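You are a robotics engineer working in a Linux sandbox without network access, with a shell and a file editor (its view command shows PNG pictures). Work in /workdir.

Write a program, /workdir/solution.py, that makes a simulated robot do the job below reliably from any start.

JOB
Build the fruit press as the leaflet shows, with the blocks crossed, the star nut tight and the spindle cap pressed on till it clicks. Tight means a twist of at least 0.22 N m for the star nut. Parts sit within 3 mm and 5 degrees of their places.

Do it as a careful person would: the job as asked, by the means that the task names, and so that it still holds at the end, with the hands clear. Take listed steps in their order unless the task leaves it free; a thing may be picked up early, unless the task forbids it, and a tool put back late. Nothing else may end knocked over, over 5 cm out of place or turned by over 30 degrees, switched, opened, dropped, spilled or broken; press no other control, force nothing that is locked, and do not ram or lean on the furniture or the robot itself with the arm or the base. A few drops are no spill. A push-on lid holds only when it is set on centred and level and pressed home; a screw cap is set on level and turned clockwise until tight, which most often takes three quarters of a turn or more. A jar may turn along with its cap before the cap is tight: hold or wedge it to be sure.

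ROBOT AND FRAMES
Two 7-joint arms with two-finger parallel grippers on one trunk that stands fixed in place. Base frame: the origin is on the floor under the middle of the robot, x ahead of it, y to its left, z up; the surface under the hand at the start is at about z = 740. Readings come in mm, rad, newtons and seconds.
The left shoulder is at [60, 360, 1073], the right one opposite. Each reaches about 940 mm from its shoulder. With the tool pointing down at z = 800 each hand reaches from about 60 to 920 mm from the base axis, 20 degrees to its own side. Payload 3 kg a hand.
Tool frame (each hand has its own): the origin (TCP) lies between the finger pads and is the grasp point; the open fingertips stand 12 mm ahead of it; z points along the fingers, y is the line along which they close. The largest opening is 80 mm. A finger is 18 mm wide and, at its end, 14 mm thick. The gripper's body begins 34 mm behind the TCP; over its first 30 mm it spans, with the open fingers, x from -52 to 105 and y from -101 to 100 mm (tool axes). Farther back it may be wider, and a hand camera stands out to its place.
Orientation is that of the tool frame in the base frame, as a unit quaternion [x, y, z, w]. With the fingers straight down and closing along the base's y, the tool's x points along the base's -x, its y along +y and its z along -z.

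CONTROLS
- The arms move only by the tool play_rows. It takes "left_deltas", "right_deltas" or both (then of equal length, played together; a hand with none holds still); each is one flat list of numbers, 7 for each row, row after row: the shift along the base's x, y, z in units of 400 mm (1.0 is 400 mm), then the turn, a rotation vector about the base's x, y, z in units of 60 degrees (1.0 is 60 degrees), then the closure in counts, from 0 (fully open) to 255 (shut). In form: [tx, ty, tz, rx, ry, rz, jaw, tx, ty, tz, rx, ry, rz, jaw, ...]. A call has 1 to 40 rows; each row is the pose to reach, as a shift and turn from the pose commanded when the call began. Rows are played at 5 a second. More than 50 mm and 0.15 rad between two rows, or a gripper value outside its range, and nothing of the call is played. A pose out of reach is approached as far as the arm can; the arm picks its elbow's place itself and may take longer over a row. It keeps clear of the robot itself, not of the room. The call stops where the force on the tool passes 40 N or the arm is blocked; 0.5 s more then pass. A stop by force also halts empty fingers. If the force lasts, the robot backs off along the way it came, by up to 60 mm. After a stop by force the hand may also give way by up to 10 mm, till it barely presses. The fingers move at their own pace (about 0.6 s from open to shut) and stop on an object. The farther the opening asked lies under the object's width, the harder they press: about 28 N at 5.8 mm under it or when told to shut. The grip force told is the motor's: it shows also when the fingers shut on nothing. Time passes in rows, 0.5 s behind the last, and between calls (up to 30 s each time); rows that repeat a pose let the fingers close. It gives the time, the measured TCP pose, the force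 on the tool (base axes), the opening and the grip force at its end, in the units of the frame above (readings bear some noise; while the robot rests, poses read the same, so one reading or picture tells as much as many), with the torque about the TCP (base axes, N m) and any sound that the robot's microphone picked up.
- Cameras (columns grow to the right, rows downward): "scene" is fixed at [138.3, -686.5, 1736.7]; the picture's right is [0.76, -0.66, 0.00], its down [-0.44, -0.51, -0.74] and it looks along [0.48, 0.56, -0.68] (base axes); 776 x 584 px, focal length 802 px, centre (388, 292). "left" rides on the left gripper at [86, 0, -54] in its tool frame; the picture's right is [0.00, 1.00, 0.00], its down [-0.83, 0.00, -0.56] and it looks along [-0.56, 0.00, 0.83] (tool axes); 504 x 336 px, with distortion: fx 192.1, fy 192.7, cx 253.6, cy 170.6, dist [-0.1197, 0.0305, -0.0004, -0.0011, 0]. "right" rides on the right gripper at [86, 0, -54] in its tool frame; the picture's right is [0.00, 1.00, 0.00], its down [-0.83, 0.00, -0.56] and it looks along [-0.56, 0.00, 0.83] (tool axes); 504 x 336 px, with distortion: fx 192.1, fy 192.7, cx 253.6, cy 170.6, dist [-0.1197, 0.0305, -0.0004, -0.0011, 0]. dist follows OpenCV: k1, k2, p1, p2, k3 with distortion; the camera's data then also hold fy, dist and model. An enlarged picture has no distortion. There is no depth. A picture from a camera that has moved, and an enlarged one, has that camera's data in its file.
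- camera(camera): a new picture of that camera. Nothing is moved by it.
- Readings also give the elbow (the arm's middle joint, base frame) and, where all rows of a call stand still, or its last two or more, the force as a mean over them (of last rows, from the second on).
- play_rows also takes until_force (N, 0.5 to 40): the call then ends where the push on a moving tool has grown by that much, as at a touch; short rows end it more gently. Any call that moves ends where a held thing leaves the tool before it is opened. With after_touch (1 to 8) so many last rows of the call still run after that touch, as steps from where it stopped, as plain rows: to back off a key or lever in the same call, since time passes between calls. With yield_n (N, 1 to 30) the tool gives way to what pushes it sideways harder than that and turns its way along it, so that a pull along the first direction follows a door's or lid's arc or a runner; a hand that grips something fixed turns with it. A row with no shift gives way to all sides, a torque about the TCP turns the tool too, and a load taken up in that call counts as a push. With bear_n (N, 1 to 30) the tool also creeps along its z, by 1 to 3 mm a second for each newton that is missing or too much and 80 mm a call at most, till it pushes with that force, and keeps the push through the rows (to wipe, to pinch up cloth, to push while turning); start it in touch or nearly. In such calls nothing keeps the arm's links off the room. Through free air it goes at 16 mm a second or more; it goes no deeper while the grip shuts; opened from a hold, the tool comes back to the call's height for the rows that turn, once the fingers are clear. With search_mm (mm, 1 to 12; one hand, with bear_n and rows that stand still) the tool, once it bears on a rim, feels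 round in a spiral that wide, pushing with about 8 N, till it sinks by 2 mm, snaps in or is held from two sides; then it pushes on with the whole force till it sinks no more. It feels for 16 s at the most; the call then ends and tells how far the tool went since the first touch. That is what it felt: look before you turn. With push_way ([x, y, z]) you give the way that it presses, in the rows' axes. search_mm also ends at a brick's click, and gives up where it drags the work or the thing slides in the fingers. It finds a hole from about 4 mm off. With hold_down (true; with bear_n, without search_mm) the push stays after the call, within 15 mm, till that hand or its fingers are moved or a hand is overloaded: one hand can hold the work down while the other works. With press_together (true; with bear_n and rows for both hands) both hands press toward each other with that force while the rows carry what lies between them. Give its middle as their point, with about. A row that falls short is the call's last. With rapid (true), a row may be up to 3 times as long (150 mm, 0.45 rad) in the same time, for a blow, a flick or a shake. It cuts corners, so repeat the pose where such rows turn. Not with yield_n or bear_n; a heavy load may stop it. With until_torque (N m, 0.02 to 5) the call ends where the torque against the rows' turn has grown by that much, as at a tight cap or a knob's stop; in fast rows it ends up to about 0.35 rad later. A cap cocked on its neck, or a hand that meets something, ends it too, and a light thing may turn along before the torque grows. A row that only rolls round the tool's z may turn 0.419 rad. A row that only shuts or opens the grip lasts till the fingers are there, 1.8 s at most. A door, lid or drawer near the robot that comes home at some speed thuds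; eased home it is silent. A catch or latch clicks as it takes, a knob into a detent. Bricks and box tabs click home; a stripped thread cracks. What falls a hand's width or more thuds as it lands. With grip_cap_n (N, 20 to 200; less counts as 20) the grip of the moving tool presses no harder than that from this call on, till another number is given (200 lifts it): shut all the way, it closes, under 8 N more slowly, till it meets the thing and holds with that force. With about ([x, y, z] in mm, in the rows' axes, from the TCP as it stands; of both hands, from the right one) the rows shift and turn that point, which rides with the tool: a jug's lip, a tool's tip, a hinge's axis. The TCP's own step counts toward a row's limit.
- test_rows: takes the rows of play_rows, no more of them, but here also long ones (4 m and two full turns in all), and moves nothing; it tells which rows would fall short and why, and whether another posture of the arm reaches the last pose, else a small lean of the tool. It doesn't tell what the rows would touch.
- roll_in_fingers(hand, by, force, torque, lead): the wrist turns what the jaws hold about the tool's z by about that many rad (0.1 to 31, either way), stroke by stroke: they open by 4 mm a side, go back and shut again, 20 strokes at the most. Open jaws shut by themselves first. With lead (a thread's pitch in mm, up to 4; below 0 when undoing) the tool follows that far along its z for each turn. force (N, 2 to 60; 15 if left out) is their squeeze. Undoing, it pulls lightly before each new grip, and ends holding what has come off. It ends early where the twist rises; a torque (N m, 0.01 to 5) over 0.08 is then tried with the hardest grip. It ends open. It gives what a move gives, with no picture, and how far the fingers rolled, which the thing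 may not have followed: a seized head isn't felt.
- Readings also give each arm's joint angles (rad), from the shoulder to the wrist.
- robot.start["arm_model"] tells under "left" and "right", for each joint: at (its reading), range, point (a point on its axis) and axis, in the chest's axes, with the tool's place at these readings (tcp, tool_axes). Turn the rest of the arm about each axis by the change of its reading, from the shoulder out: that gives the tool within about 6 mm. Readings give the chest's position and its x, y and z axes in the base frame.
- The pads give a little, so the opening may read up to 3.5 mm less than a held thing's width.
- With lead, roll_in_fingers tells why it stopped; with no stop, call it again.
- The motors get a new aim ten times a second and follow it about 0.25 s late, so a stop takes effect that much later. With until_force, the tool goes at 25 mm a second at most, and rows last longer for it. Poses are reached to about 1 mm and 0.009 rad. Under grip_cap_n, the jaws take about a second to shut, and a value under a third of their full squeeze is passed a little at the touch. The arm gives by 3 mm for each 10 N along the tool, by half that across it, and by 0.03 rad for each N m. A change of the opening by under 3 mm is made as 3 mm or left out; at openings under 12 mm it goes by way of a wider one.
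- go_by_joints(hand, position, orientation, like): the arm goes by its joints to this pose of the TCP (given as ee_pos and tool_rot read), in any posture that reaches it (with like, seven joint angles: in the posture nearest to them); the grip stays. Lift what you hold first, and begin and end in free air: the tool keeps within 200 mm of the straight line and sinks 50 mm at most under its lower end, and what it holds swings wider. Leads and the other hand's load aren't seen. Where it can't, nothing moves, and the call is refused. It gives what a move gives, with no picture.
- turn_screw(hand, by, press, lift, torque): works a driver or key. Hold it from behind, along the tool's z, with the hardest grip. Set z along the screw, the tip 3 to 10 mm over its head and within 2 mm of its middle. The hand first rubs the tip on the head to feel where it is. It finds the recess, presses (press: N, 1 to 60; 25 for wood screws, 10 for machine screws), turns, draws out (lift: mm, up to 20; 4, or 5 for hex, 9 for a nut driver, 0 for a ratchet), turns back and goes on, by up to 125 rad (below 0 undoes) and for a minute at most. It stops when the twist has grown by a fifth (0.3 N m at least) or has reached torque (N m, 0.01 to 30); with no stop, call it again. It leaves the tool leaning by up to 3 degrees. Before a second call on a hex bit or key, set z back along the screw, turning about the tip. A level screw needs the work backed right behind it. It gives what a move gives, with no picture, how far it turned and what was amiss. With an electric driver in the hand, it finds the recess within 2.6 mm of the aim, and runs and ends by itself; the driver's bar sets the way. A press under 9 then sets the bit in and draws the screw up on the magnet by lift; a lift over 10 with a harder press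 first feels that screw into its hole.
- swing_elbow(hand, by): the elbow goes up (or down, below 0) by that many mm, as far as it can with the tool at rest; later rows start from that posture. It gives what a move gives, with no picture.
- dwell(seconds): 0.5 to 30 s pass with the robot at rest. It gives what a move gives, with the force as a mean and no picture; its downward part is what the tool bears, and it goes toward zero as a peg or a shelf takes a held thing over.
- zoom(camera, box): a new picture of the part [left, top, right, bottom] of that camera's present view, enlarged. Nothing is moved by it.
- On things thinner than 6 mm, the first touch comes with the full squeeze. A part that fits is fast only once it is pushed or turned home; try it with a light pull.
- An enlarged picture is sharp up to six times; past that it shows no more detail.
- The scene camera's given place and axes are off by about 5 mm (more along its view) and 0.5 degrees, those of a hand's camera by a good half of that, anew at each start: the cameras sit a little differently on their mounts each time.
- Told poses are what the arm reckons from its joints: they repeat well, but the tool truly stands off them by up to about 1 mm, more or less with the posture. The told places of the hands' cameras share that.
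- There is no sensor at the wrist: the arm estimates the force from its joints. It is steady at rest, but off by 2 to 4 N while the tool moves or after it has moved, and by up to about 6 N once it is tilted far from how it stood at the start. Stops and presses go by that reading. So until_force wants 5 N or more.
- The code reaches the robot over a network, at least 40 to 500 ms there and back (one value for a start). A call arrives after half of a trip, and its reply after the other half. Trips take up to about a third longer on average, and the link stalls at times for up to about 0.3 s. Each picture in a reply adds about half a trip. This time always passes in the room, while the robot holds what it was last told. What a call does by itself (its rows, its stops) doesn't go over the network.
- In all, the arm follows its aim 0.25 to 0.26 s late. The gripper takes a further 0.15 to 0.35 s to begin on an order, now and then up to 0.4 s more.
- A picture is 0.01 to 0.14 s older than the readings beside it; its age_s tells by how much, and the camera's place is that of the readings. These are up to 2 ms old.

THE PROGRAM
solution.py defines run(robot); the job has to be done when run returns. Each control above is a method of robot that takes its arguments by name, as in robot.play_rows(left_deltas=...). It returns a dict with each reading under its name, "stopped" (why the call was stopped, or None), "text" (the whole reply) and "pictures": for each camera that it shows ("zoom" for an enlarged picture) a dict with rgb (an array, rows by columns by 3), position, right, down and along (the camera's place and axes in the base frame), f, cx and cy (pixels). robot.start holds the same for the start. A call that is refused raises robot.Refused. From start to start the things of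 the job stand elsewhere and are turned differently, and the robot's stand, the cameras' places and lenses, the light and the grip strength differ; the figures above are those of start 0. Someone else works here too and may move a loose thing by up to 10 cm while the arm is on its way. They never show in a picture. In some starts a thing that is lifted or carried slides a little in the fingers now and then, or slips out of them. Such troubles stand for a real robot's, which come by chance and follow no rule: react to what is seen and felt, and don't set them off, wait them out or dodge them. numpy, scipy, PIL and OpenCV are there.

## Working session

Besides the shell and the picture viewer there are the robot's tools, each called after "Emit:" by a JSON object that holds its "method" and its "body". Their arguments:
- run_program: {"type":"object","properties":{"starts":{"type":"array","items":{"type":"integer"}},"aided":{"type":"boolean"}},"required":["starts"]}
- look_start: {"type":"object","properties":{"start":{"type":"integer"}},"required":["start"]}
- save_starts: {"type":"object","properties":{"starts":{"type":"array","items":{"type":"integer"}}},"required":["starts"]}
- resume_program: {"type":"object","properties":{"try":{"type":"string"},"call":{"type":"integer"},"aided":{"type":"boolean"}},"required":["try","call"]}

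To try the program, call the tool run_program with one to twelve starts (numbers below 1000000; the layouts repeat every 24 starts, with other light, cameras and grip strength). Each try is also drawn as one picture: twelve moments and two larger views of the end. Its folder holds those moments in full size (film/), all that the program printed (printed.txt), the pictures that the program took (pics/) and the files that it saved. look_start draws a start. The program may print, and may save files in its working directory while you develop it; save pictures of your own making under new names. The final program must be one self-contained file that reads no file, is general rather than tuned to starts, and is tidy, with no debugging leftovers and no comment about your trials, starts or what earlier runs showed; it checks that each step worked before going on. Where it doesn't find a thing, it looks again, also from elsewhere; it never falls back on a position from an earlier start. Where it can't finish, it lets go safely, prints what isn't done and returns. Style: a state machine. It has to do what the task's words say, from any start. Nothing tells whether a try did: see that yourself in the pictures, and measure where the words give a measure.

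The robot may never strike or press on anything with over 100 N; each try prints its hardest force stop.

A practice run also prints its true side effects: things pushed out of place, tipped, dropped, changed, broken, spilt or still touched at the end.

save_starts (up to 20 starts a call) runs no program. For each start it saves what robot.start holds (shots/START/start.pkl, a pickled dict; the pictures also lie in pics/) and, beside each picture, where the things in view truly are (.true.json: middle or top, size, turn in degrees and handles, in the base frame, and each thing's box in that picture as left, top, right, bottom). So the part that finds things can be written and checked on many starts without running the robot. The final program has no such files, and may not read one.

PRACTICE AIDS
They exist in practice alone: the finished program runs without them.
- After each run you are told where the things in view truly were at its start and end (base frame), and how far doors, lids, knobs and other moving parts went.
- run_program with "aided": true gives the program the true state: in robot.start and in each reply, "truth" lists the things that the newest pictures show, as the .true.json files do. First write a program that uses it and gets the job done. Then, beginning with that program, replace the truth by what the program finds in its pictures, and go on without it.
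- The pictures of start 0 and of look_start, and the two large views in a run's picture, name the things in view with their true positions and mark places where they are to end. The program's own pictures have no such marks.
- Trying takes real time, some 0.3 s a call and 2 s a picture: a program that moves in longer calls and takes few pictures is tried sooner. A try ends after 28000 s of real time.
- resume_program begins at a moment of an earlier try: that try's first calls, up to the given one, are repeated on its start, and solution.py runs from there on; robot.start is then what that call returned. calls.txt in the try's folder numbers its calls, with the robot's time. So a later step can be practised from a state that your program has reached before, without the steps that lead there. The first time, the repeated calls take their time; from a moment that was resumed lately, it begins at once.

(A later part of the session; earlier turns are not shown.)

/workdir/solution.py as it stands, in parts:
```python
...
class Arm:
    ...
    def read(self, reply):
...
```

```bash
cd /workdir; cat src/e_parts.py; sed -n 1,140p src/d_arm.py
```

```text
# ---------------------------------------------------------------------------------------------
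# The parts and the leaflet's steps

@dataclass(eq=False)
class Grip:
    tool: np.ndarray        # the TCP in the part's axes
    width: float            # of the part between the pads
    slack: float            # how much wider the jaws stand open round it
    cost: float = 0.0
    builds: bool = True     # False for a grip that only serves to set the part aside

    def __post_init__(self):
        self.skin = apply(self.tool, hand_skin(min(self.width + self.slack, FULL_OPENING)))


def low_tool(x, yaw, lean, gap=2.0):
    """The hand's pose whose fingertips reach down to that gap over the surface."""
    return hand_pose((x, 0, gap + 12 * np.cos(lean) + 9 * abs(np.sin(lean))), yaw, lean)


@dataclass(eq=False)
class Lie:
    """A way to rest on a level surface."""
    pose: np.ndarray        # of the part, from the spot of the surface under its middle
    period: float           # the turn after which it looks the same; 0 if it is round
    slant: float = 0.0      # how far it is tipped while it is laid down


@dataclass(eq=False)
class Kind:
    name: str
    shape: Shape
    period: float           # as in its upright lie
    least: float            # the score that a sighting needs
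    grips: list = field(default_factory=list)
    spots: np.ndarray = None        # where its colour shows
    tint: callable = None           # tells from the colours there whether it can be this kind
    toppled: list = field(default_factory=list)     # its lies besides the upright one
    reversible: bool = False        # it is the same upside down

    def __post_init__(self):
        self.skin, self.lies = self.shape.skin(), [Lie(np.eye(4), self.period), *self.toppled]
        self.shifting_grips = []        # which only serve to move it while it lies toppled
        for lie in self.toppled:
            length, width, height = np.ptp(apply(lie.pose, self.shape.bounds), axis=0)
            self.shifting_grips += [Grip(inv(lie.pose) @ low_tool(x, yaw, rad(lean), max(1.5, height - 20)), width, 12, 1.0, False)
                                    for x in (0, -25)[:1 + (length > 60)] for yaw in (0, PI) for lean in (0, 25)]

    def twins(self, where):
        """All poses that stand for the same place and have the same end up."""
        return [where @ upright((0, 0, 0), turn) for turn in np.arange(0, 2 * PI - 1e-6, self.period or rad(10))]

    def likenesses(self, where):
        """The twins, and for a reversible part those upside down as well."""
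        upside_down = where @ pose((0, 0, self.skin[:, 2].max()), (PI, 0, 0))
        return self.twins(where) + (self.twins(upside_down) if self.reversible else [])


def redness(colours):
    red, green, blue = np.moveaxis(colours, -1, 0)
    return (red - green - 1.2 * abs(green - blue)) / (red + green + blue + 30)


def yellowness(colours):
    return np.median(colours[:, 0] - colours[:, 2])


def is_red(colours):
    return np.median(redness(colours)) > 0.07


def is_warm(colours):
    red, green, blue = np.median(colours, axis=0)
    return red > 1.15 * blue and red > 0.9 * green and green > 0.9 * blue


def is_dotted(colours):
    return colours.mean(1).std() > 0.06 * colours.mean() and np.median(redness(colours)) < 0.05


def is_black(colours):
    colour = np.median(colours, axis=0)
    return colour.max() < 85 and np.ptp(colour) < 8 + 0.3 * colour.max()


def low_grips(width, slack, yaw=0.0, ahead=0.0, gap=2.0, cost=0.0, builds=True):
    return [Grip(upright((0, 0, 0), yaw) @ low_tool(ahead, 0, lean, gap), width, slack, cost + extra, builds and lean >= 0)
            for lean, extra in zip(rad([-25, 0, 15, 28, 40]), (0.6, 0.3, 0.0, 0.1, 0.3))]


def raising_grips(lying, width, gap):
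    """Grips near the end of a long part that lies in that pose, by which it can be stood on end or laid down."""
    return [Grip(inv(lying) @ low_tool(-28, yaw, rad(lean), gap), width, 12, 2.0, builds=False)
            for yaw, lean in ((0, -28), (PI, 45))]


STAVE_FLAT = Lie(pose((40, 0, 4.05), (0, -PI / 2, 0)) @ upright((0, 0, 0), PI / 2), PI)
STAVE_ON_EDGE = Lie(pose((40, 0, 14.05), (0, -PI / 2, 0)), PI)
BLOCK_ON_SIDE = Lie(pose((0, 9, 15), (PI / 2, 0, 0)), PI)
BLOCK_ON_END = Lie(pose((9, 0, 43), (0, -PI / 2, 0)), PI)
CAP_UPTURNED = Lie(pose((0, 0, 18.5), (0, PI, 0)), 0)
CAP_ON_SIDE = Lie(pose((9.25, 0, 11.1), (0, -PI / 2, 0)), 2 * PI, slant=rad(-10))

FRAME_KIND = Kind("frame", FRAME, PI / 5, 0.6,
                  [Grip(upright((SLOT_RADIUS, 0, 0), yaw) @ hand_pose((2, 0, 107), 0, rad(45)), 13.6, 12) for yaw in (PI / 2, -PI / 2)])
RACK_KIND = Kind("rack", RACK, 2 * PI, 0.45)
SURROUNDINGS = Kind("surroundings", surroundings_shape(), 2 * PI, 1.0)
FULL_RACK = Kind("rack", LOADED_RACK, 2 * PI, 0.5, [], at_height(rectangle(-170, -100, -80, 80), 0), is_warm)
DRAIN = Kind("drain plate", drain_shape(), 0, 0.55, [Grip(hand_pose((3, 0, 20.5), 0, rad(38)), 25.4, 10)],
             at_height(np.vstack([circle(radius, 20) for radius in (20, 27, 34, 41)]), 4), is_dotted)
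HALF_PLATE = Kind("half plate", half_plate_shape(), 2 * PI, 0.7,
                  [Grip(hand_pose((0, 23.5, 47), PI / 2, rad(15)), 21.8, 5),
                   *(Grip(hand_pose((0, 30, 42), yaw, rad(lean)), width, 12, builds=False) for lean in (0, 20, 35)
                     for yaw, width in ((0, 28.2), (PI / 2, 21.8), (PI, 28.2), (-PI / 2, 21.8)))],
                  at_height([(30, 8), (-30, 8), (25, 25), (-25, 25)], 11.8), is_warm)
STAVE = Kind("stave", stave_shape(), PI, 0.55,
             [Grip(hand_pose((3, 0, 77), 0, rad(38)), 8, 8), Grip(hand_pose((0, 4, 74), PI / 2, rad(38)), 28.1, 10, 2.0, False),
              *raising_grips(STAVE_FLAT.pose, 28.1, 1.5), *raising_grips(STAVE_ON_EDGE.pose, 8, 7.0)],
             np.array([(x, 0, z) for x in (-7, 7) for z in (40, 55, 70)], float), is_warm,
             [STAVE_FLAT, STAVE_ON_EDGE], reversible=True)
BLOCK = Kind("block", block_shape(), PI, 0.72,
             [Grip(hand_pose((12, 0, 20), 0, rad(25)), 30, 7),
              *(Grip(hand_pose((0, 0, 17), 0, rad(lean)), 30, 12, builds=False) for lean in (0, 35)),
              *raising_grips(BLOCK_ON_SIDE.pose, 18, 7.0), *raising_grips(np.eye(4), 30, 2.0)],
             at_height([(x, y) for x in (-35, -20, 20, 35) for y in (-7, 7)], 18), is_warm,
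             [BLOCK_ON_SIDE, BLOCK_ON_END], reversible=True)
WASHER = Kind("washer", washer_shape(), 0, 0.76,
              low_grips(32.2, 12) + low_grips(32.2, 12, ahead=4, gap=0.5, cost=0.5, builds=False)[2:],
              at_height(circle(12, 12), 10), is_warm)
NUT = Kind("star nut", nut_shape(), PI / 2, 0.66,
           low_grips(57.8, 10) + low_grips(45.9, 10, PI / 4, ahead=19, cost=0.5, builds=False)[2:]
           + low_grips(13, 10, ahead=27, cost=1.0, builds=False),
           at_height(np.vstack([circle(radius, 4, -PI / 4, 7 * PI / 4) for radius in (11, 17, 23)]), 17), is_red)
CAP = Kind("spindle cap", cap_shape(), 0, 0.72,
           low_grips(22.2, 12) + [Grip(hand_pose((0, 0, z), 0, rad(lean)) @ shift(z=-7.5), 22.2, 12, 2.0, builds)
                                  for z, lean, builds in ((9.5, 60, True), (8.0, 150, False))],
           at_height(circle(4, 8), 12), is_black, [CAP_UPTURNED, CAP_ON_SIDE])


@dataclass(eq=False)
class Step:
    number: int             # in the leaflet; steps of one number may be taken in any order
    kind: Kind
    seat: np.ndarray        # the part's pose in the frame's axes
    entry: float            # height of the part's foot where the frame begins to guide it
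    slide: float = 0.0      # the last bit of the way, which the fingers can't follow
    bow: tuple = ()         # lifts on the way down and how far along its y the part swerves there

    def accepts(self, seat):
        """Whether a part that sits so on the spindle is at most 3 mm over its place and turned by at most 5 degrees."""
        turn = wrap(yaw_of(seat) - yaw_of(self.seat), self.kind.period) if self.kind.period else 0.0
        return seat[2, 3] - self.seat[2, 3] <= 3 and abs(turn) <= rad(5)


STEPS = [
    Step(2, DRAIN, shift(z=FLOOR), SPINDLE_TOP, slide=31.0),
    *(Step(3, HALF_PLATE, upright((0, 0, FLOOR + 4), yaw), RING_TOP, bow=((26, 0), (20, 2), (11, 2), (7, 0.3)))
      for yaw in (0, PI)),
    *(Step(4, STAVE, upright((0, 0, FLOOR), angle) @ upright((SLOT_RADIUS, 0, 0), PI / 2), RING_TOP)
      for angle in np.arange(10) * PI / 5),
    Step(5, BLOCK, upright((0, 0, 110.0), PI / 2), SPINDLE_TOP),
    Step(6, BLOCK, shift(z=128.0), SPINDLE_TOP),
    Step(7, WASHER, shift(z=146.0), SPINDLE_TOP),
    NUT_STEP := Step(8, NUT, shift(z=167.0), SPINDLE_TOP),
    CAP_STEP := Step(9, CAP, shift(z=178.0), SPINDLE_TOP),
]
KINDS = list(dict.fromkeys(step.kind for step in STEPS))
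WRENCH = Grip(hand_pose((0, 0, 16), PI / 4), 35.7, 24)      # the pads lie between the star nut's arms
NUT_HOME, LEAD = 156.0, 2.0
TOUCH_GAP = 6.0
TOUCHES = [Grip(low_tool(0, 0, rad(lean), TOUCH_GAP), 0, 0, abs(lean) / 100) for lean in (-28, 0, 20, 40)]  # shut jaws over a spot


@dataclass(eq=False)
class Thing:
    kind: Kind
    pose: np.ndarray        # None while it is sought
    doubtful: bool = False  # it may be tipped, or not be there at all
    examined: bool = False  # from several sides, where it lies now
    shunned: list = field(default_factory=list)     # poses of the hand that failed to take it

    @property
    def middle(self):
        return apply(self.pose, self.kind.shape.bounds.mean(0))

    @property
    def is_round(self):
        return not self.kind.period and abs(self.pose[2, 2]) > 0.8


@dataclass(eq=False)
class Fitted:
    """A part that is built in and goes where the frame goes."""
    kind: Kind
    frame: Thing
    seat: np.ndarray

    @property
    def pose(self):
        return self.frame.pose @ self.seat


# ---------------------------------------------------------------------------------------------
# Arms

class Trouble(Exception):
    """A step didn't go as planned; perhaps because a thing lies otherwise than was thought, or is gone."""

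    def __init__(self, text, suspect=None, missing=None):
        super().__init__(text)
        self.suspect, self.missing = suspect, missing


WRIST_BACK, WRIST_ASIDE, MAX_STRETCH = 206.0, 88.0, 712.0
UPPER_ARM, FOREARM = 326.6, 392.8
LEAST_BEND = -0.33              # between the forearm and the tool
ROLL_RANGE = (-3.65, 2.05)      # of the last joint
ROLL_EXTRA = 0.2                # what the elbow adds at either end
FULL_OPENING = 80.0
SWING_HEIGHT = 1060.0           # where the hand needn't keep to a straight line
FOREARM_SECTION = np.vstack([at_height(circle(62 * np.cos(dip), 16), -62 * np.sin(dip)) for dip in rad([0, 25, 50, 75])])


class Arm:
    """One arm with its gripper and camera."""

    def __init__(self, robot, side):
        self.robot, self.side = robot, side
        self.model = robot.start["arm_model"][side]
        self.shoulder = np.add(robot.start["chest position"], self.model["point"][0])
        self.sense = 1.0 if side == "left" else -1.0
        self.lens = robot.start["pictures"][side]
        self.mount = np.eye(4)          # the true camera in the told one
        self.calibrated = False
        self.offset = np.zeros(3)       # the camera's account of the TCP less the reading
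        self.opening = FULL_OPENING
        self.heard = ""                 # the sounds during this arm's moves
        self.read(robot.start)
        self.home = self.tool

    def read(self, reply):
        self.reply = reply
        self.heard += str(reply.get("heard") or "")
        self.told = pose(reply[self.side + "_ee_pos"], Rotation.from_quat(reply[self.side + "_tool_rot"]).as_rotvec())
        self.joints = np.array(reply[self.side + "_joint angles"])
        self.roll = self.joints[6]
        self.width = reply[self.side + "_grip_width"]
        self.force = np.array(reply[self.side + "_contact_force"])
        self.torque = np.array(reply[self.side + "_ft_torque"])

    @property
    def tool(self):
        return shift(*self.offset) @ self.told

    @property
    def rest(self):
        return hand_pose((430, self.sense * 420, SWING_HEIGHT), -self.sense * PI / 2)

    @property
    def is_twisted(self):
        """Whether the upper arm or the forearm has rolled over, so that the joints would soon meet their ends."""
        return abs(self.joints[[2, 4]]).max() > 1.65

    def bearing(self, point):
        return np.arctan2(point[1] - self.shoulder[1], point[0] - self.shoulder[0])

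    def wrist(self, tools):
        """Where the forearm ends for poses, as long as it is unrolled."""
        axis, ray = tools[..., :3, 2], place_of(tools) - self.shoulder
        return place_of(tools) - WRIST_BACK * axis - WRIST_ASIDE * unit(ray - (ray * axis).sum(-1, keepdims=True) * axis)

    def forearm(self, tool):
        """Points on the forearm's underside, where it lies as low as it can. It bulges toward the other arm."""
        wrist = self.wrist(tool)
        inward = self.sense * unit(np.cross(tool[:3, 2], place_of(tool) - self.shoulder))
        return np.vstack([wrist + along * unit(self.shoulder - wrist) + aside * inward + FOREARM_SECTION
                          for along in (0, 50, 100, 150) for aside in (0, 75)])

    def posture(self, tools, near=sum(ROLL_RANGE) / 2):
        """Shoulder-to-wrist distance and last joint's angle for poses."""
        wrist = self.wrist(tools)
        x, y = (((wrist - place_of(tools)) * tools[..., :3, axis]).sum(-1) for axis in (0, 1))
        return norm(wrist - self.shoulder, axis=-1), near + wrap(self.sense * np.arctan2(y, x) - near)

    def clockwise_room(self, tool):
        """How far the hand can turn clockwise from a pose."""
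        roll = self.posture(tool)[1]
        return roll - ROLL_RANGE[0] if self.side == "left" else ROLL_RANGE[1] - roll

    def strain(self, tools):
        """0 for easy poses, more near the arm's limits and infinite beyond them."""
        stretch, roll = self.posture(tools)
        axis, line = tools[..., :3, 2], unit(self.wrist(tools) - self.shoulder)
        fold = np.clip((FOREARM ** 2 + stretch ** 2 - UPPER_ARM ** 2) / (2 * FOREARM * stretch), -1, 1)
        bend = np.arccos((axis * line).sum(-1)) - np.arccos(fold)
        swing = abs(unit(np.cross(axis, line))[..., 2])
        spare = np.minimum(roll - ROLL_RANGE[0], ROLL_RANGE[1] - roll)
        strain = (np.maximum(0, 1 - (MAX_STRETCH - stretch) / 40) + np.maximum(0, 1 - spare / 0.25) ** 2
                  + np.maximum(0, 1 - (bend - LEAST_BEND) / 0.18) + 8 * np.maximum(0, swing - 0.65) + abs(tools[..., 2, 1]))
        askew = (axis[..., 2] > -0.4) | (abs(tools[..., 2, 1]) > 0.45) | (swing > 0.85)
        return np.where((stretch > MAX_STRETCH) | (spare < -ROLL_EXTRA) | (bend < LEAST_BEND) | askew, np.inf, strain)

    def drawn_in(self, tool):
        """The pose, drawn level toward the shoulder as far as it takes to reach it."""
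        for _ in range(3):
            excess = max(0.0, self.posture(tool)[0] - MAX_STRETCH - 3)
            tool = shift(*excess * unit((self.shoulder - place_of(tool))[:2])) @ tool
        return tool

    def vantage(self, target, yaw, lean, distance, aside=0.0):
        """A pose of about that yaw whose camera has the target that far ahead, and that far toward the picture's top."""
        for _ in range(2):
            tool = hand_pose((0, 0, 0), yaw, lean)
            tool = self.drawn_in(shift(*target - apply(tool @ CAMERA_IN_TOOL, (0, -aside, distance))) @ tool)
            roll = self.posture(tool)[1]
            yaw += self.sense * (np.clip(roll, *ROLL_RANGE) - roll)
        return tool

    def heading(self, tool, *near):
        """The pose's yaw, unwound as the last joint has to be to get there."""
        rough = self.bearing(place_of(tool)) + self.sense * self.posture(tool, *near)[1]
        return rough + wrap(yaw_of(tool) - rough)

    def between(self, start, goal, pace=40.0, turn_pace=0.13):
        """Evenly spaced poses up to the goal, turning the way that the last joint allows."""
        slight = norm(place_of(goal - start)[:2]) < 50 and apart(start, goal)[1] < 0.3
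        yaws = self.heading(start, self.roll), self.heading(goal, self.roll) if slight else self.heading(goal)
        first, last = (pose(rotvec=(0, 0, -yaw)) @ end for yaw, end in zip(yaws, (start, goal)))
        tip = rotvec_of(last @ inv(first))
        distance = norm(place_of(goal) - place_of(start))
        count = int(max(distance / pace, np.hypot(yaws[1] - yaws[0], norm(tip)) / turn_pace)) + 1
        steps = []
        for share in np.arange(1, count + 1) / count:
            step = pose(rotvec=(0, 0, yaws[0] + share * (yaws[1] - yaws[0]))) @ pose(rotvec=share * tip) @ first
            step[:3, 3] = place_of(start) + share * (place_of(goal) - place_of(start))
            steps.append(self.drawn_in(step))
        return steps

    def play(self, steps, **options):
        """Plays poses as rows. Returns why the arm stopped early, or None."""
        closure, start = 255 * (1 - self.opening / FULL_OPENING), self.tool
        while steps:
```

```bash
cd /workdir; cat dev/mk.sh; dev/mk.sh final; wc solution.py; python -m pyflakes solution.py 2>&1 | head; python -c "import ast,sys;ast.parse(open('solution.py').read())"; sed -n 1,45p solution.py; grep -n -i "open(\|pickle\|debug\|trial\|start [0-9]\|earlier\|truth\|TODO\|imwrite\|\.save" solution.py; grep -n "print(" solution.py; awk 'length>135' solution.py | wc -l
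```

```text
#!/bin/bash
# mk.sh [final | config-lines-file]
cd /workdir
if [ "$1" = final ]; then cat src/*.py > solution.py; else
python - "$@" <<'PY'
import sys,glob
s=''.join(open(f).read() for f in sorted(glob.glob('src/*.py')))
cfg='\n'.join(open(a).read() if a.endswith('.py') else ("RESUME=%r"%('/workdir/'+a) if a.endswith('.pkl') else a) for a in sys.argv[1:])
open('solution.py','w').write(s+open('dev/hooks.py').read().replace('#CONFIG',cfg))
PY
fi
python -m py_compile solution.py
  2189  13130 112004 solution.py
python3.13: No module named pyflakes
"""Builds the fruit press of the leaflet with two arms and their hand cameras.

Lengths are mm, angles rad unless a name says degrees; a pose is a 4 x 4 matrix in the base frame.
"""
from collections import Counter
from dataclasses import dataclass, field
from enum import Enum, auto
from itertools import accumulate

import cv2
import numpy as np
from scipy.optimize import least_squares
from scipy.sparse.csgraph import dijkstra
from scipy.spatial import KDTree
from scipy.spatial.transform import Rotation

PI = np.pi
rad = np.radians
norm = np.linalg.norm
inv = np.linalg.inv


# ---------------------------------------------------------------------------------------------
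# Poses

def pose(position=(0, 0, 0), rotvec=(0, 0, 0)):
    result = np.eye(4)
    result[:3, :3] = Rotation.from_rotvec(rotvec).as_matrix()
    result[:3, 3] = position
    return result


def shift(x=0.0, y=0.0, z=0.0):
    return pose((x, y, z))


def upright(position, yaw=0.0):
    return pose(position, (0, 0, yaw))


def hand_pose(position, yaw=0.0, lean=0.0):
    """Fingers down. At yaw 0 the camera is on the robot's side; a lean over 0 raises the camera."""
    return upright(position, yaw) @ pose(rotvec=(0, PI + lean, 0))


1664:                print(f"{self.state.name.lower()}: {trouble}")
1675:        print("Not done: " + "; ".join(undone) if undone else "The fruit press is built.")
1841:            print(f"no {wanted.name} is in sight")
1856:            print(f"no hand can bring a {wanted.name} to its place")
2082:                print(f"the {kind.name} is {lift:.0f} mm and {np.degrees(turn):.0f} degrees off its seat")
2
```

Emit:
{"method": "run_program", "body": {"starts": [106,107,109,110,111,112,113,114,115,117,118,119]}}

```text
start 106: the program ran to its end; ended at 1645 s after 866 calls; force stops 0; side effects: none; picture: runs/042_start106/film.png
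truly, at the start (base frame, mm): fruit press frame middle [737.0, 17.0, 833.0], turned -97.0 degrees; press stave middle [791.0, 393.0, 790.0], turned 0.0 degrees; press stave middle [791.0, 343.0, 790.0], turned 0.0 degrees; press stave middle [791.0, 293.0, 790.0], turned 0.0 degrees; press stave middle [791.0, 243.0, 790.0], turned 0.0 degrees; press stave middle [790.0, 193.0, 790.0], turned 0.0 degrees; press stave middle [716.0, 393.0, 790.0], turned 0.0 degrees; press stave middle [716.0, 343.0, 790.0], turned 0.0 degrees; press stave middle [716.0, 293.0, 790.0], turned 0.0 degrees; press stave middle [716.0, 243.0, 790.0], turned 0.0 degrees; press stave middle [715.0, 193.0, 790.0], turned 0.0 degrees; drain plate middle [806.0, -186.0, 753.0], turned -87.0 degrees; half plate middle [842.0, -311.0, 767.0], turned -87.0 degrees; press block middle [706.0, -192.0, 753.0], turned -87.0 degrees; half plate middle [762.0, -316.0, 767.0], turned -87.0 degrees; press block middle [641.0, -195.0, 753.0], turned -87.0 degrees
truly, at the end (base frame, mm): fruit press frame middle [620.0, -4.0, 833.0], turned -97.0 degrees; press stave middle [677.0, -28.0, 840.0], turned -115.0 degrees; press stave middle [588.0, -46.0, 840.0], turned -42.0 degrees; press stave middle [571.0, -15.0, 840.0], turned 101.0 degrees; press stave middle [575.0, 19.0, 840.0], turned 65.0 degrees; press stave middle [681.0, 7.0, 840.0], turned -79.0 degrees; press stave middle [664.0, 37.0, 840.0], turned -43.0 degrees; press stave middle [633.0, 51.0, 840.0], turned -6.0 degrees; press stave middle [620.0, -60.0, 840.0], turned -7.0 degrees; press stave middle [598.0, 45.0, 840.0], turned 29.0 degrees; press stave middle [653.0, -54.0, 840.0], turned 29.0 degrees; drain plate middle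 [626.0, -4.0, 809.0], turned -123.0 degrees; half plate middle [650.0, -6.0, 827.0], turned -97.0 degrees; press block middle [626.0, -4.0, 877.0], turned 83.0 degrees; half plate middle [602.0, -2.0, 827.0], turned 84.0 degrees; press block middle [627.0, -4.0, 859.0], turned 173.0 degrees
pick: the left arm stopped on its way: stopped in row 5 (left hand): the held thing left the tool; the commanded pose is now the measured one
pick: the left arm stopped on its way: stopped in row 5 (left hand): the held thing left the tool; the commanded pose is now the measured one
The fruit press is built.

start 107: the program ran to its end; ended at 2452 s after 1077 calls; force stops 0; side effects: none; picture: runs/042_start107/film.png
truly, at the start (base frame, mm): fruit press frame middle [745.0, 46.0, 833.0], turned -95.0 degrees; press stave middle [788.0, 445.0, 790.0], turned 2.0 degrees; press stave middle [790.0, 395.0, 790.0], turned 2.0 degrees; press stave middle [792.0, 345.0, 790.0], turned 2.0 degrees; press stave middle [793.0, 295.0, 790.0], turned 2.0 degrees; press stave middle [795.0, 245.0, 790.0], turned 2.0 degrees; press stave middle [713.0, 442.0, 790.0], turned 2.0 degrees; press stave middle [715.0, 392.0, 790.0], turned 2.0 degrees; press stave middle [717.0, 342.0, 790.0], turned 2.0 degrees; press stave middle [719.0, 292.0, 790.0], turned 2.0 degrees; press stave middle [720.0, 242.0, 790.0], turned 2.0 degrees; drain plate middle [817.0, -149.0, 753.0], turned -89.0 degrees; half plate middle [849.0, -275.0, 767.0], turned -89.0 degrees; press block middle [717.0, -151.0, 753.0], turned -89.0 degrees; half plate middle [769.0, -277.0, 767.0], turned -89.0 degrees; press block middle [652.0, -152.0, 753.0], turned -89.0 degrees
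truly, at the end (base frame, mm): fruit press frame middle [596.0, 54.0, 833.0], turned -91.0 degrees; press stave middle [567.0, 10.0, 840.0], turned -37.0 degrees; press stave middle [602.0, 111.0, 840.0], turned -1.0 degrees; press stave middle [548.0, 38.0, 840.0], turned 106.0 degrees; press stave middle [548.0, 72.0, 840.0], turned 71.0 degrees; press stave middle [569.0, 100.0, 840.0], turned 35.0 degrees; press stave middle [635.0, 99.0, 840.0], turned -37.0 degrees; press stave middle [556.0, 190.0, 754.0], turned -159.0 degrees; press stave middle [600.0, -1.0, 840.0], turned -1.0 degrees; press stave middle [655.0, 35.0, 840.0], turned 71.0 degrees; press stave middle [633.0, 8.0, 840.0], turned 35.0 degrees; drain plate middle [602.0, 53.0, 809.0], turned -88.0 degrees; half plate middle [627.0, 54.0, 827.0], turned -91.0 degrees; press block middle [717.0, -151.0, 753.0], turned -89.0 degrees; half plate middle [577.0, 55.0, 827.0], turned 89.0 degrees; press block middle [652.0, -152.0, 753.0], turned -89.0 degrees
calibrate: the frame doesn't show where it was
insert: the stave doesn't go in
insert: the stave doesn't go in
insert: the left arm stopped on its way: stopped in row 7 (left hand): the force on the tool changed by as much as was asked; the commanded pose now lies on the row's line, as far along as the tool got
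insert: the left arm stopped on its way: stopped in row 7 (left hand): the held thing left the tool; the commanded pose is now the measured one
no hand can bring a stave to its place
no hand can bring a stave to its place
no stave is in sight
no hand can bring a stave to its place
examine: the stave is not there
no hand can bring a stave to its place
no hand can bring a stave to its place
examine: the stave is not there
no stave is in sight
Not done: 1 x stave not in place; 2 x block not in place; 1 x washer not in place; 1 x star nut not in place; 1 x spindle cap not in place; the star nut is not tight; the cap has not clicked

start 109: the program ran to its end; ended at 1361 s after 742 calls; force stops 0; side effects: none; picture: runs/042_start109/film.png
truly, at the start (base frame, mm): fruit press frame middle [736.0, 13.0, 833.0], turned -89.0 degrees; press stave middle [820.0, 390.0, 790.0], turned 0.0 degrees; press stave middle [820.0, 340.0, 790.0], turned 0.0 degrees; press stave middle [820.0, 290.0, 790.0], turned 0.0 degrees; press stave middle [820.0, 240.0, 790.0], turned 0.0 degrees; press stave middle [820.0, 190.0, 790.0], turned 0.0 degrees; press stave middle [745.0, 390.0, 790.0], turned 0.0 degrees; press stave middle [745.0, 340.0, 790.0], turned 0.0 degrees; press stave middle [745.0, 290.0, 790.0], turned 0.0 degrees; press stave middle [745.0, 240.0, 790.0], turned 0.0 degrees; press stave middle [745.0, 190.0, 790.0], turned 0.0 degrees; drain plate middle [799.0, -188.0, 753.0], turned -82.0 degrees; half plate middle [846.0, -310.0, 767.0], turned -82.0 degrees; press block middle [700.0, -202.0, 753.0], turned -82.0 degrees; half plate middle [767.0, -321.0, 767.0], turned -82.0 degrees; press block middle [636.0, -212.0, 753.0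], turned -82.0 degrees
truly, at the end (base frame, mm): fruit press frame middle [628.0, 18.0, 833.0], turned -88.0 degrees; press stave middle [688.0, 3.0, 840.0], turned -106.0 degrees; press stave middle [581.0, 0.0, 840.0], turned 110.0 degrees; press stave middle [603.0, -28.0, 840.0], turned -35.0 degrees; press stave middle [636.0, -38.0, 840.0], turned 2.0 degrees; press stave middle [600.0, 63.0, 840.0], turned 37.0 degrees; press stave middle [687.0, 37.0, 840.0], turned -70.0 degrees; press stave middle [665.0, 65.0, 840.0], turned -34.0 degrees; press stave middle [632.0, 74.0, 840.0], turned 2.0 degrees; press stave middle [580.0, 34.0, 840.0], turned 74.0 degrees; press stave middle [668.0, -26.0, 840.0], turned 37.0 degrees; drain plate middle [635.0, 18.0, 809.0], turned -91.0 degrees; half plate middle [659.0, 19.0, 827.0], turned -89.0 degrees; press block middle [634.0, 19.0, 859.0], turned 2.0 degrees; half plate middle [610.0, 18.0, 827.0], turned 91.0 degrees; press block middle [635.0, 19.0, 877.0], turned -90.0 degrees
The fruit press is built.

start 110: the program ran to its end; ended at 1680 s after 798 calls; force stops 0; side effects: none; picture: runs/042_start110/film.png
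truly, at the start (base frame, mm): fruit press frame middle [751.0, -47.0, 833.0], turned -112.0 degrees; press stave middle [820.0, 340.0, 790.0], turned 0.0 degrees; press stave middle [820.0, 290.0, 790.0], turned 0.0 degrees; press stave middle [820.0, 240.0, 790.0], turned 0.0 degrees; press stave middle [820.0, 190.0, 790.0], turned 0.0 degrees; press stave middle [820.0, 140.0, 790.0], turned 0.0 degrees; press stave middle [745.0, 340.0, 790.0], turned 0.0 degrees; press stave middle [745.0, 290.0, 790.0], turned 0.0 degrees; press stave middle [745.0, 240.0, 790.0], turned 0.0 degrees; press stave middle [745.0, 190.0, 790.0], turned 0.0 degrees; press stave middle [745.0, 140.0, 790.0], turned 0.0 degrees; drain plate middle [820.0, -264.0, 753.0], turned -92.0 degrees; half plate middle [846.0, -392.0, 767.0], turned -92.0 degrees; press block middle [720.0, -262.0, 753.0], turned -92.0 degrees; half plate middle [766.0, -390.0, 767.0], turned -92.0 degrees; press block middle [655.0, -260.0, 753.0], turned -92.0 degrees
truly, at the end (base frame, mm): fruit press frame middle [645.0, -48.0, 833.0], turned -106.0 degrees; press stave middle [696.0, -16.0, 840.0], turned -52.0 degrees; press stave middle [707.0, -47.0, 840.0], turned -89.0 degrees; press stave middle [607.0, -83.0, 840.0], turned -52.0 degrees; press stave middle [636.0, -103.0, 840.0], turned -17.0 degrees; press stave middle [669.0, -102.0, 840.0], turned 20.0 degrees; press stave middle [697.0, -81.0, 840.0], turned 56.0 degrees; press stave middle [595.0, -50.0, 840.0], turned 92.0 degrees; press stave middle [667.0, 5.0, 840.0], turned -17.0 degrees; press stave middle [633.0, 3.0, 840.0], turned 20.0 degrees; press stave middle [605.0, -17.0, 840.0], turned 55.0 degrees; drain plate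 middle [651.0, -50.0, 809.0], turned -104.0 degrees; half plate middle [676.0, -56.0, 827.0], turned -107.0 degrees; press block middle [651.0, -50.0, 877.0], turned 73.0 degrees; half plate middle [628.0, -43.0, 827.0], turned 74.0 degrees; press block middle [651.0, -49.0, 859.0], turned -17.0 degrees
calibrate: the frame doesn't show where it was
The fruit press is built.

start 111: the program ran to its end; ended at 1892 s after 1005 calls; force stops 0; side effects: none; picture: runs/042_start111/film.png
truly, at the start (base frame, mm): fruit press frame middle [724.0, 91.0, 833.0], turned -98.0 degrees; press stave middle [820.0, 490.0, 790.0], turned 0.0 degrees; press stave middle [820.0, 440.0, 790.0], turned 0.0 degrees; press stave middle [820.0, 390.0, 790.0], turned 0.0 degrees; press stave middle [820.0, 340.0, 790.0], turned 0.0 degrees; press stave middle [820.0, 290.0, 790.0], turned 0.0 degrees; press stave middle [745.0, 490.0, 790.0], turned 0.0 degrees; press stave middle [745.0, 440.0, 790.0], turned 0.0 degrees; press stave middle [745.0, 390.0, 790.0], turned 0.0 degrees; press stave middle [745.0, 340.0, 790.0], turned 0.0 degrees; press stave middle [745.0, 290.0, 790.0], turned 0.0 degrees; drain plate middle [801.0, -111.0, 753.0], turned -88.0 degrees; half plate middle [836.0, -236.0, 767.0], turned -88.0 degrees; press block middle [701.0, -115.0, 753.0], turned -88.0 degrees; half plate middle [756.0, -240.0, 767.0], turned -88.0 degrees; press block middle [636.0, -117.0, 753.0], turned -88.0 degrees
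truly, at the end (base frame, mm): fruit press frame middle [634.0, 54.0, 833.0], turned -97.0 degrees; press stave middle [695.0, 63.0, 840.0], turned -79.0 degrees; press stave middle [648.0, 109.0, 840.0], turned -8.0 degrees; press stave middle [585.0, 43.0, 840.0], turned 100.0 degrees; press stave middle [613.0, 103.0, 840.0], turned 29.0 degrees; press stave middle [590.0, 78.0, 840.0], turned 64.0 degrees; press stave middle [679.0, 94.0, 840.0], turned -43.0 degrees; press stave middle [602.0, 12.0, 840.0], turned -43.0 degrees; press stave middle [632.0, -2.0, 840.0], turned -7.0 degrees; press stave middle [666.0, 4.0, 840.0], turned 29.0 degrees; press stave middle [690.0, 30.0, 840.0], turned 65.0 degrees; drain plate middle [641.0, 53.0, 809.0], turned -105.0 degrees; half plate middle [665.0, 50.0, 827.0], turned -97.0 degrees; press block middle [640.0, 54.0, 859.0], turned 172.0 degrees; half plate middle [616.0, 58.0, 827.0], turned 82.0 degrees; press block middle [640.0, 53.0, 877.0], turned 82.0 degrees
pick: the spindle cap doesn't show where it was
examine: the spindle cap is not there
no hand can bring a spindle cap to its place
no hand can bring a spindle cap to its place
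no hand can bring a spindle cap to its place
no hand can bring a spindle cap to its place
no hand can bring a spindle cap to its place
no hand can bring a spindle cap to its place
no hand can bring a spindle cap to its place
no hand can bring a spindle cap to its place
no hand can bring a spindle cap to its place
Not done: 1 x spindle cap not in place; the cap has not clicked

start 112: the program ran to its end; ended at 2727 s after 1228 calls; force stops 0; side effects: none; picture: runs/042_start112/film.png
truly, at the start (base frame, mm): fruit press frame middle [728.0, -49.0, 833.0], turned -83.0 degrees; press stave middle [817.0, 341.0, 790.0], turned 0.0 degrees; press stave middle [817.0, 291.0, 790.0], turned 0.0 degrees; press stave middle [817.0, 241.0, 790.0], turned 0.0 degrees; press stave middle [816.0, 191.0, 790.0], turned 0.0 degrees; press stave middle [816.0, 141.0, 790.0], turned 0.0 degrees; press stave middle [742.0, 341.0, 790.0], turned 0.0 degrees; press stave middle [742.0, 291.0, 790.0], turned 0.0 degrees; press stave middle [742.0, 241.0, 790.0], turned 0.0 degrees; press stave middle [741.0, 191.0, 790.0], turned 0.0 degrees; press stave middle [741.0, 141.0, 790.0], turned 0.0 degrees; drain plate middle [796.0, -255.0, 753.0], turned -86.0 degrees; half plate middle [834.0, -380.0, 767.0], turned -86.0 degrees; press block middle [696.0, -262.0, 753.0], turned -86.0 degrees; half plate middle [754.0, -385.0, 767.0], turned -86.0 degrees; press block middle [631.0, -267.0, 753.0], turned -86.0 degrees
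truly, at the end (base frame, mm): fruit press frame middle [629.0, -86.0, 833.0], turned -83.0 degrees; press stave middle [685.0, -61.0, 840.0], turned 116.0 degrees; press stave middle [673.0, -125.0, 840.0], turned 43.0 degrees; press stave middle [661.0, -36.0, 840.0], turned -29.0 degrees; press stave middle [579.0, -75.0, 840.0], turned 79.0 degrees; press stave middle [641.0, -141.0, 840.0], turned 7.0 degrees; press stave middle [584.0, -109.0, 840.0], turned -65.0 degrees; press stave middle [690.0, -95.0, 840.0], turned -101.0 degrees; press stave middle [607.0, -134.0, 840.0], turned -29.0 degrees; press stave middle [627.0, -29.0, 840.0], turned 8.0 degrees; press stave middle [596.0, -44.0, 840.0], turned 43.0 degrees; drain plate middle [635.0, -85.0, 809.0], turned -135.0 degrees; half plate middle [659.0, -82.0, 827.0], turned -83.0 degrees; press block middle [635.0, -85.0, 877.0], turned 97.0 degrees; half plate middle [611.0, -86.0, 827.0], turned 97.0 degrees; press block middle [635.0, -84.0, 859.0], turned 7.0 degrees
pick: the right arm stopped on its way: stopped in row 5 (right hand): the held thing left the tool; the commanded pose is now the measured one
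insert: the right arm stopped on its way: stopped in row 5 (right hand): the held thing left the tool; the commanded pose is now the measured one
no hand can bring a stave to its place
no hand can bring a stave to its place
no hand can bring a stave to its place
no hand can bring a stave to its place
no hand can bring a stave to its place
no hand can bring a stave to its place
The fruit press is built.

start 113: the program ran to its end; ended at 1702 s after 902 calls; force stops 0; side effects: none; picture: runs/042_start113/film.png
truly, at the start (base frame, mm): fruit press frame middle [751.0, 99.0, 833.0], turned -88.0 degrees; press stave middle [820.0, 490.0, 790.0], turned 0.0 degrees; press stave middle [820.0, 440.0, 790.0], turned 0.0 degrees; press stave middle [820.0, 390.0, 790.0], turned 0.0 degrees; press stave middle [820.0, 340.0, 790.0], turned 0.0 degrees; press stave middle [820.0, 290.0, 790.0], turned 0.0 degrees; press stave middle [745.0, 490.0, 790.0], turned 0.0 degrees; press stave middle [745.0, 440.0, 790.0], turned 0.0 degrees; press stave middle [745.0, 390.0, 790.0], turned 0.0 degrees; press stave middle [745.0, 340.0, 790.0], turned 0.0 degrees; press stave middle [745.0, 290.0, 790.0], turned 0.0 degrees; drain plate middle [799.0, -93.0, 753.0], turned -89.0 degrees; half plate middle [831.0, -219.0, 767.0], turned -89.0 degrees; press block middle [699.0, -95.0, 753.0], turned -89.0 degrees; half plate middle [751.0, -221.0, 767.0], turned -89.0 degrees; press block middle [634.0, -96.0, 753.0], turned -89.0 degrees
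truly, at the end (base frame, mm): fruit press frame middle [626.0, 110.0, 833.0], turned -89.0 degrees; press stave middle [685.0, 128.0, 840.0], turned 109.0 degrees; press stave middle [631.0, 166.0, 840.0], turned 2.0 degrees; press stave middle [633.0, 54.0, 840.0], turned 1.0 degrees; press stave middle [685.0, 93.0, 840.0], turned 73.0 degrees; press stave middle [598.0, 154.0, 840.0], turned 37.0 degrees; press stave middle [664.0, 156.0, 840.0], turned -34.0 degrees; press stave middle [599.0, 64.0, 840.0], turned -35.0 degrees; press stave middle [579.0, 92.0, 840.0], turned 109.0 degrees; press stave middle [578.0, 126.0, 840.0], turned 73.0 degrees; press stave middle [665.0, 65.0, 840.0], turned 37.0 degrees; drain plate middle [633.0, 110.0, 809.0], turned -95.0 degrees; half plate middle [656.0, 111.0, 827.0], turned -89.0 degrees; press block middle [631.0, 111.0, 859.0], turned 1.0 degrees; half plate middle [608.0, 111.0, 827.0], turned 91.0 degrees; press block middle [632.0, 110.0, 877.0], turned 90.0 degrees
calibrate: the frame doesn't show where it was
insert: the stave doesn't go in
insert: the left arm stopped on its way: stopped in row 3 (left hand): the held thing left the tool; the commanded pose is now the measured one
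The fruit press is built.

start 114: the program ran to its end; ended at 1379 s after 740 calls; force stops 0; side effects: none; picture: runs/042_start114/film.png
truly, at the start (base frame, mm): fruit press frame middle [754.0, 110.0, 833.0], turned -90.0 degrees; press stave middle [820.0, 490.0, 790.0], turned 0.0 degrees; press stave middle [820.0, 440.0, 790.0], turned 0.0 degrees; press stave middle [820.0, 390.0, 790.0], turned 0.0 degrees; press stave middle [820.0, 340.0, 790.0], turned 0.0 degrees; press stave middle [820.0, 290.0, 790.0], turned 0.0 degrees; press stave middle [745.0, 490.0, 790.0], turned 0.0 degrees; press stave middle [745.0, 440.0, 790.0], turned 0.0 degrees; press stave middle [745.0, 390.0, 790.0], turned 0.0 degrees; press stave middle [745.0, 340.0, 790.0], turned 0.0 degrees; press stave middle [745.0, 290.0, 790.0], turned 0.0 degrees; drain plate middle [818.0, -111.0, 753.0], turned -92.0 degrees; half plate middle [843.0, -239.0, 767.0], turned -92.0 degrees; press block middle [718.0, -108.0, 753.0], turned -92.0 degrees; half plate middle [763.0, -237.0, 767.0], turned -92.0 degrees; press block middle [653.0, -106.0, 753.0], turned -92.0 degrees
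truly, at the end (base frame, mm): fruit press frame middle [627.0, 70.0, 833.0], turned -90.0 degrees; press stave middle [666.0, 115.0, 840.0], turned -37.0 degrees; press stave middle [633.0, 126.0, 840.0], turned 0.0 degrees; press stave middle [633.0, 14.0, 840.0], turned -1.0 degrees; press stave middle [580.0, 87.0, 840.0], turned 71.0 degrees; press stave middle [600.0, 116.0, 840.0], turned 36.0 degrees; press stave middle [686.0, 86.0, 840.0], turned 108.0 degrees; press stave middle [600.0, 25.0, 840.0], turned -37.0 degrees; press stave middle [579.0, 53.0, 840.0], turned 108.0 degrees; press stave middle [686.0, 53.0, 840.0], turned 71.0 degrees; press stave middle [665.0, 24.0, 840.0], turned 35.0 degrees; drain plate middle [633.0, 70.0, 809.0], turned -112.0 degrees; half plate middle [657.0, 70.0, 827.0], turned -90.0 degrees; press block middle [632.0, 69.0, 859.0], turned 179.0 degrees; half plate middle [609.0, 71.0, 827.0], turned 89.0 degrees; press block middle [633.0, 70.0, 877.0], turned 89.0 degrees
pick: the star nut doesn't show where it was
The fruit press is built.

start 115: the program ran to its end; ended at 1683 s after 833 calls; force stops 0; side effects: none; picture: runs/042_start115/film.png
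truly, at the start (base frame, mm): fruit press frame middle [736.0, 12.0, 833.0], turned -107.0 degrees; press stave middle [820.0, 390.0, 790.0], turned 0.0 degrees; press stave middle [820.0, 340.0, 790.0], turned 0.0 degrees; press stave middle [820.0, 290.0, 790.0], turned 0.0 degrees; press stave middle [820.0, 240.0, 790.0], turned 0.0 degrees; press stave middle [820.0, 190.0, 790.0], turned 0.0 degrees; press stave middle [745.0, 390.0, 790.0], turned 0.0 degrees; press stave middle [745.0, 340.0, 790.0], turned 0.0 degrees; press stave middle [745.0, 290.0, 790.0], turned 0.0 degrees; press stave middle [745.0, 240.0, 790.0], turned 0.0 degrees; press stave middle [745.0, 190.0, 790.0], turned 0.0 degrees; drain plate middle [802.0, -204.0, 753.0], turned -90.0 degrees; half plate middle [832.0, -331.0, 767.0], turned -90.0 degrees; press block middle [702.0, -205.0, 753.0], turned -90.0 degrees; half plate middle [752.0, -331.0, 767.0], turned -90.0 degrees; press block middle [637.0, -205.0, 753.0], turned -90.0 degrees
truly, at the end (base frame, mm): fruit press frame middle [643.0, -21.0, 833.0], turned -107.0 degrees; press stave middle [605.0, -57.0, 840.0], turned -53.0 degrees; press stave middle [705.0, -21.0, 840.0], turned -89.0 degrees; press stave middle [665.0, 30.0, 840.0], turned -17.0 degrees; press stave middle [593.0, -25.0, 840.0], turned 91.0 degrees; press stave middle [667.0, -76.0, 840.0], turned 20.0 degrees; press stave middle [694.0, 11.0, 840.0], turned -53.0 degrees; press stave middle [695.0, -56.0, 840.0], turned 55.0 degrees; press stave middle [633.0, -77.0, 840.0], turned -17.0 degrees; press stave middle [630.0, 30.0, 840.0], turned 20.0 degrees; press stave middle [603.0, 8.0, 840.0], turned 56.0 degrees; drain plate middle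 [649.0, -23.0, 809.0], turned -118.0 degrees; half plate middle [672.0, -30.0, 827.0], turned -106.0 degrees; press block middle [649.0, -22.0, 877.0], turned 73.0 degrees; half plate middle [627.0, -16.0, 827.0], turned 74.0 degrees; press block middle [650.0, -23.0, 859.0], turned -17.0 degrees
calibrate: the frame doesn't show where it was
The fruit press is built.

start 117: the program ran to its end; ended at 1421 s after 758 calls; force stops 0; side effects: none; picture: runs/042_start117/film.png
truly, at the start (base frame, mm): fruit press frame middle [753.0, 50.0, 833.0], turned -89.0 degrees; press stave middle [820.0, 440.0, 790.0], turned 0.0 degrees; press stave middle [820.0, 390.0, 790.0], turned 0.0 degrees; press stave middle [820.0, 340.0, 790.0], turned 0.0 degrees; press stave middle [820.0, 290.0, 790.0], turned 0.0 degrees; press stave middle [820.0, 240.0, 790.0], turned 0.0 degrees; press stave middle [745.0, 440.0, 790.0], turned 0.0 degrees; press stave middle [745.0, 390.0, 790.0], turned 0.0 degrees; press stave middle [745.0, 340.0, 790.0], turned 0.0 degrees; press stave middle [745.0, 290.0, 790.0], turned 0.0 degrees; press stave middle [745.0, 240.0, 790.0], turned 0.0 degrees; drain plate middle [804.0, -152.0, 753.0], turned -87.0 degrees; half plate middle [838.0, -277.0, 767.0], turned -87.0 degrees; press block middle [704.0, -156.0, 753.0], turned -87.0 degrees; half plate middle [759.0, -281.0, 767.0], turned -87.0 degrees; press block middle [639.0, -159.0, 753.0], turned -87.0 degrees
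truly, at the end (base frame, mm): fruit press frame middle [627.0, 68.0, 833.0], turned -88.0 degrees; press stave middle [665.0, 114.0, 840.0], turned -34.0 degrees; press stave middle [580.0, 49.0, 840.0], turned 110.0 degrees; press stave middle [632.0, 124.0, 840.0], turned 2.0 degrees; press stave middle [579.0, 83.0, 840.0], turned 74.0 degrees; press stave middle [598.0, 112.0, 840.0], turned 38.0 degrees; press stave middle [686.0, 87.0, 840.0], turned 110.0 degrees; press stave middle [602.0, 22.0, 840.0], turned -35.0 degrees; press stave middle [635.0, 12.0, 840.0], turned 2.0 degrees; press stave middle [687.0, 52.0, 840.0], turned 74.0 degrees; press stave middle [667.0, 23.0, 840.0], turned 37.0 degrees; drain plate middle [633.0, 67.0, 809.0], turned -86.0 degrees; half plate middle [657.0, 68.0, 827.0], turned -88.0 degrees; press block middle [632.0, 68.0, 859.0], turned 2.0 degrees; half plate middle [609.0, 67.0, 827.0], turned 92.0 degrees; press block middle [634.0, 69.0, 877.0], turned -88.0 degrees
The fruit press is built.

start 118: the program ran to its end; ended at 1520 s after 775 calls; force stops 0; side effects: none; picture: runs/042_start118/film.png
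truly, at the start (base frame, mm): fruit press frame middle [740.0, 78.0, 833.0], turned -80.0 degrees; press stave middle [820.0, 440.0, 790.0], turned 0.0 degrees; press stave middle [820.0, 390.0, 790.0], turned 0.0 degrees; press stave middle [820.0, 340.0, 790.0], turned 0.0 degrees; press stave middle [820.0, 290.0, 790.0], turned 0.0 degrees; press stave middle [820.0, 240.0, 790.0], turned 0.0 degrees; press stave middle [745.0, 440.0, 790.0], turned 0.0 degrees; press stave middle [745.0, 390.0, 790.0], turned 0.0 degrees; press stave middle [745.0, 340.0, 790.0], turned 0.0 degrees; press stave middle [745.0, 290.0, 790.0], turned 0.0 degrees; press stave middle [745.0, 240.0, 790.0], turned 0.0 degrees; drain plate middle [806.0, -123.0, 753.0], turned -89.0 degrees; half plate middle [838.0, -249.0, 767.0], turned -89.0 degrees; press block middle [706.0, -125.0, 753.0], turned -89.0 degrees; half plate middle [758.0, -251.0, 767.0], turned -89.0 degrees; press block middle [641.0, -127.0, 753.0], turned -89.0 degrees
truly, at the end (base frame, mm): fruit press frame middle [635.0, 62.0, 833.0], turned -80.0 degrees; press stave middle [666.0, 113.0, 840.0], turned -26.0 degrees; press stave middle [617.0, 13.0, 840.0], turned -26.0 degrees; press stave middle [592.0, 37.0, 840.0], turned 118.0 degrees; press stave middle [651.0, 9.0, 840.0], turned 11.0 degrees; press stave middle [601.0, 101.0, 840.0], turned 47.0 degrees; press stave middle [691.0, 89.0, 840.0], turned 118.0 degrees; press stave middle [697.0, 55.0, 840.0], turned 83.0 degrees; press stave middle [632.0, 118.0, 840.0], turned 10.0 degrees; press stave middle [586.0, 70.0, 840.0], turned 82.0 degrees; press stave middle [682.0, 24.0, 840.0], turned 46.0 degrees; drain plate middle [642.0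, 63.0, 809.0], turned -99.0 degrees; half plate middle [666.0, 68.0, 827.0], turned -80.0 degrees; press block middle [642.0, 63.0, 877.0], turned -80.0 degrees; half plate middle [617.0, 60.0, 827.0], turned 100.0 degrees; press block middle [641.0, 63.0, 859.0], turned 10.0 degrees
pick: the spindle cap doesn't show where it was
The fruit press is built.

start 119: the program ran to its end; ended at 1406 s after 773 calls; force stops 0; side effects: none; picture: runs/042_start119/film.png
truly, at the start (base frame, mm): fruit press frame middle [747.0, 18.0, 833.0], turned -101.0 degrees; press stave middle [820.0, 390.0, 790.0], turned 0.0 degrees; press stave middle [820.0, 340.0, 790.0], turned 0.0 degrees; press stave middle [820.0, 290.0, 790.0], turned 0.0 degrees; press stave middle [820.0, 240.0, 790.0], turned 0.0 degrees; press stave middle [820.0, 190.0, 790.0], turned 0.0 degrees; press stave middle [745.0, 390.0, 790.0], turned 0.0 degrees; press stave middle [745.0, 340.0, 790.0], turned 0.0 degrees; press stave middle [745.0, 290.0, 790.0], turned 0.0 degrees; press stave middle [745.0, 240.0, 790.0], turned 0.0 degrees; press stave middle [745.0, 190.0, 790.0], turned 0.0 degrees; drain plate middle [800.0, -213.0, 753.0], turned -90.0 degrees; half plate middle [829.0, -340.0, 767.0], turned -90.0 degrees; press block middle [700.0, -213.0, 753.0], turned -90.0 degrees; half plate middle [749.0, -340.0, 767.0], turned -90.0 degrees; press block middle [635.0, -213.0, 753.0], turned -90.0 degrees
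truly, at the end (base frame, mm): fruit press frame middle [641.0, -6.0, 833.0], turned -101.0 degrees; press stave middle [703.0, -1.0, 840.0], turned -83.0 degrees; press stave middle [697.0, -34.0, 840.0], turned -119.0 degrees; press stave middle [657.0, 48.0, 840.0], turned -11.0 degrees; press stave middle [592.0, -15.0, 840.0], turned 97.0 degrees; press stave middle [671.0, -58.0, 840.0], turned 25.0 degrees; press stave middle [688.0, 31.0, 840.0], turned -47.0 degrees; press stave middle [606.0, -46.0, 840.0], turned -47.0 degrees; press stave middle [636.0, -63.0, 840.0], turned -11.0 degrees; press stave middle [623.0, 42.0, 840.0], turned 25.0 degrees; press stave middle [598.0, 19.0, 840.0], turned 61.0 degrees; drain plate middle [647.0, -7.0, 809.0], turned -101.0 degrees; half plate middle [670.0, -12.0, 827.0], turned -101.0 degrees; press block middle [647.0, -8.0, 877.0], turned -111.0 degrees; half plate middle [623.0, -3.0, 827.0], turned 80.0 degrees; press block middle [648.0, -7.0, 859.0], turned 169.0 degrees
insert: the stave doesn't go in
Not done: 1 x block not in place
```

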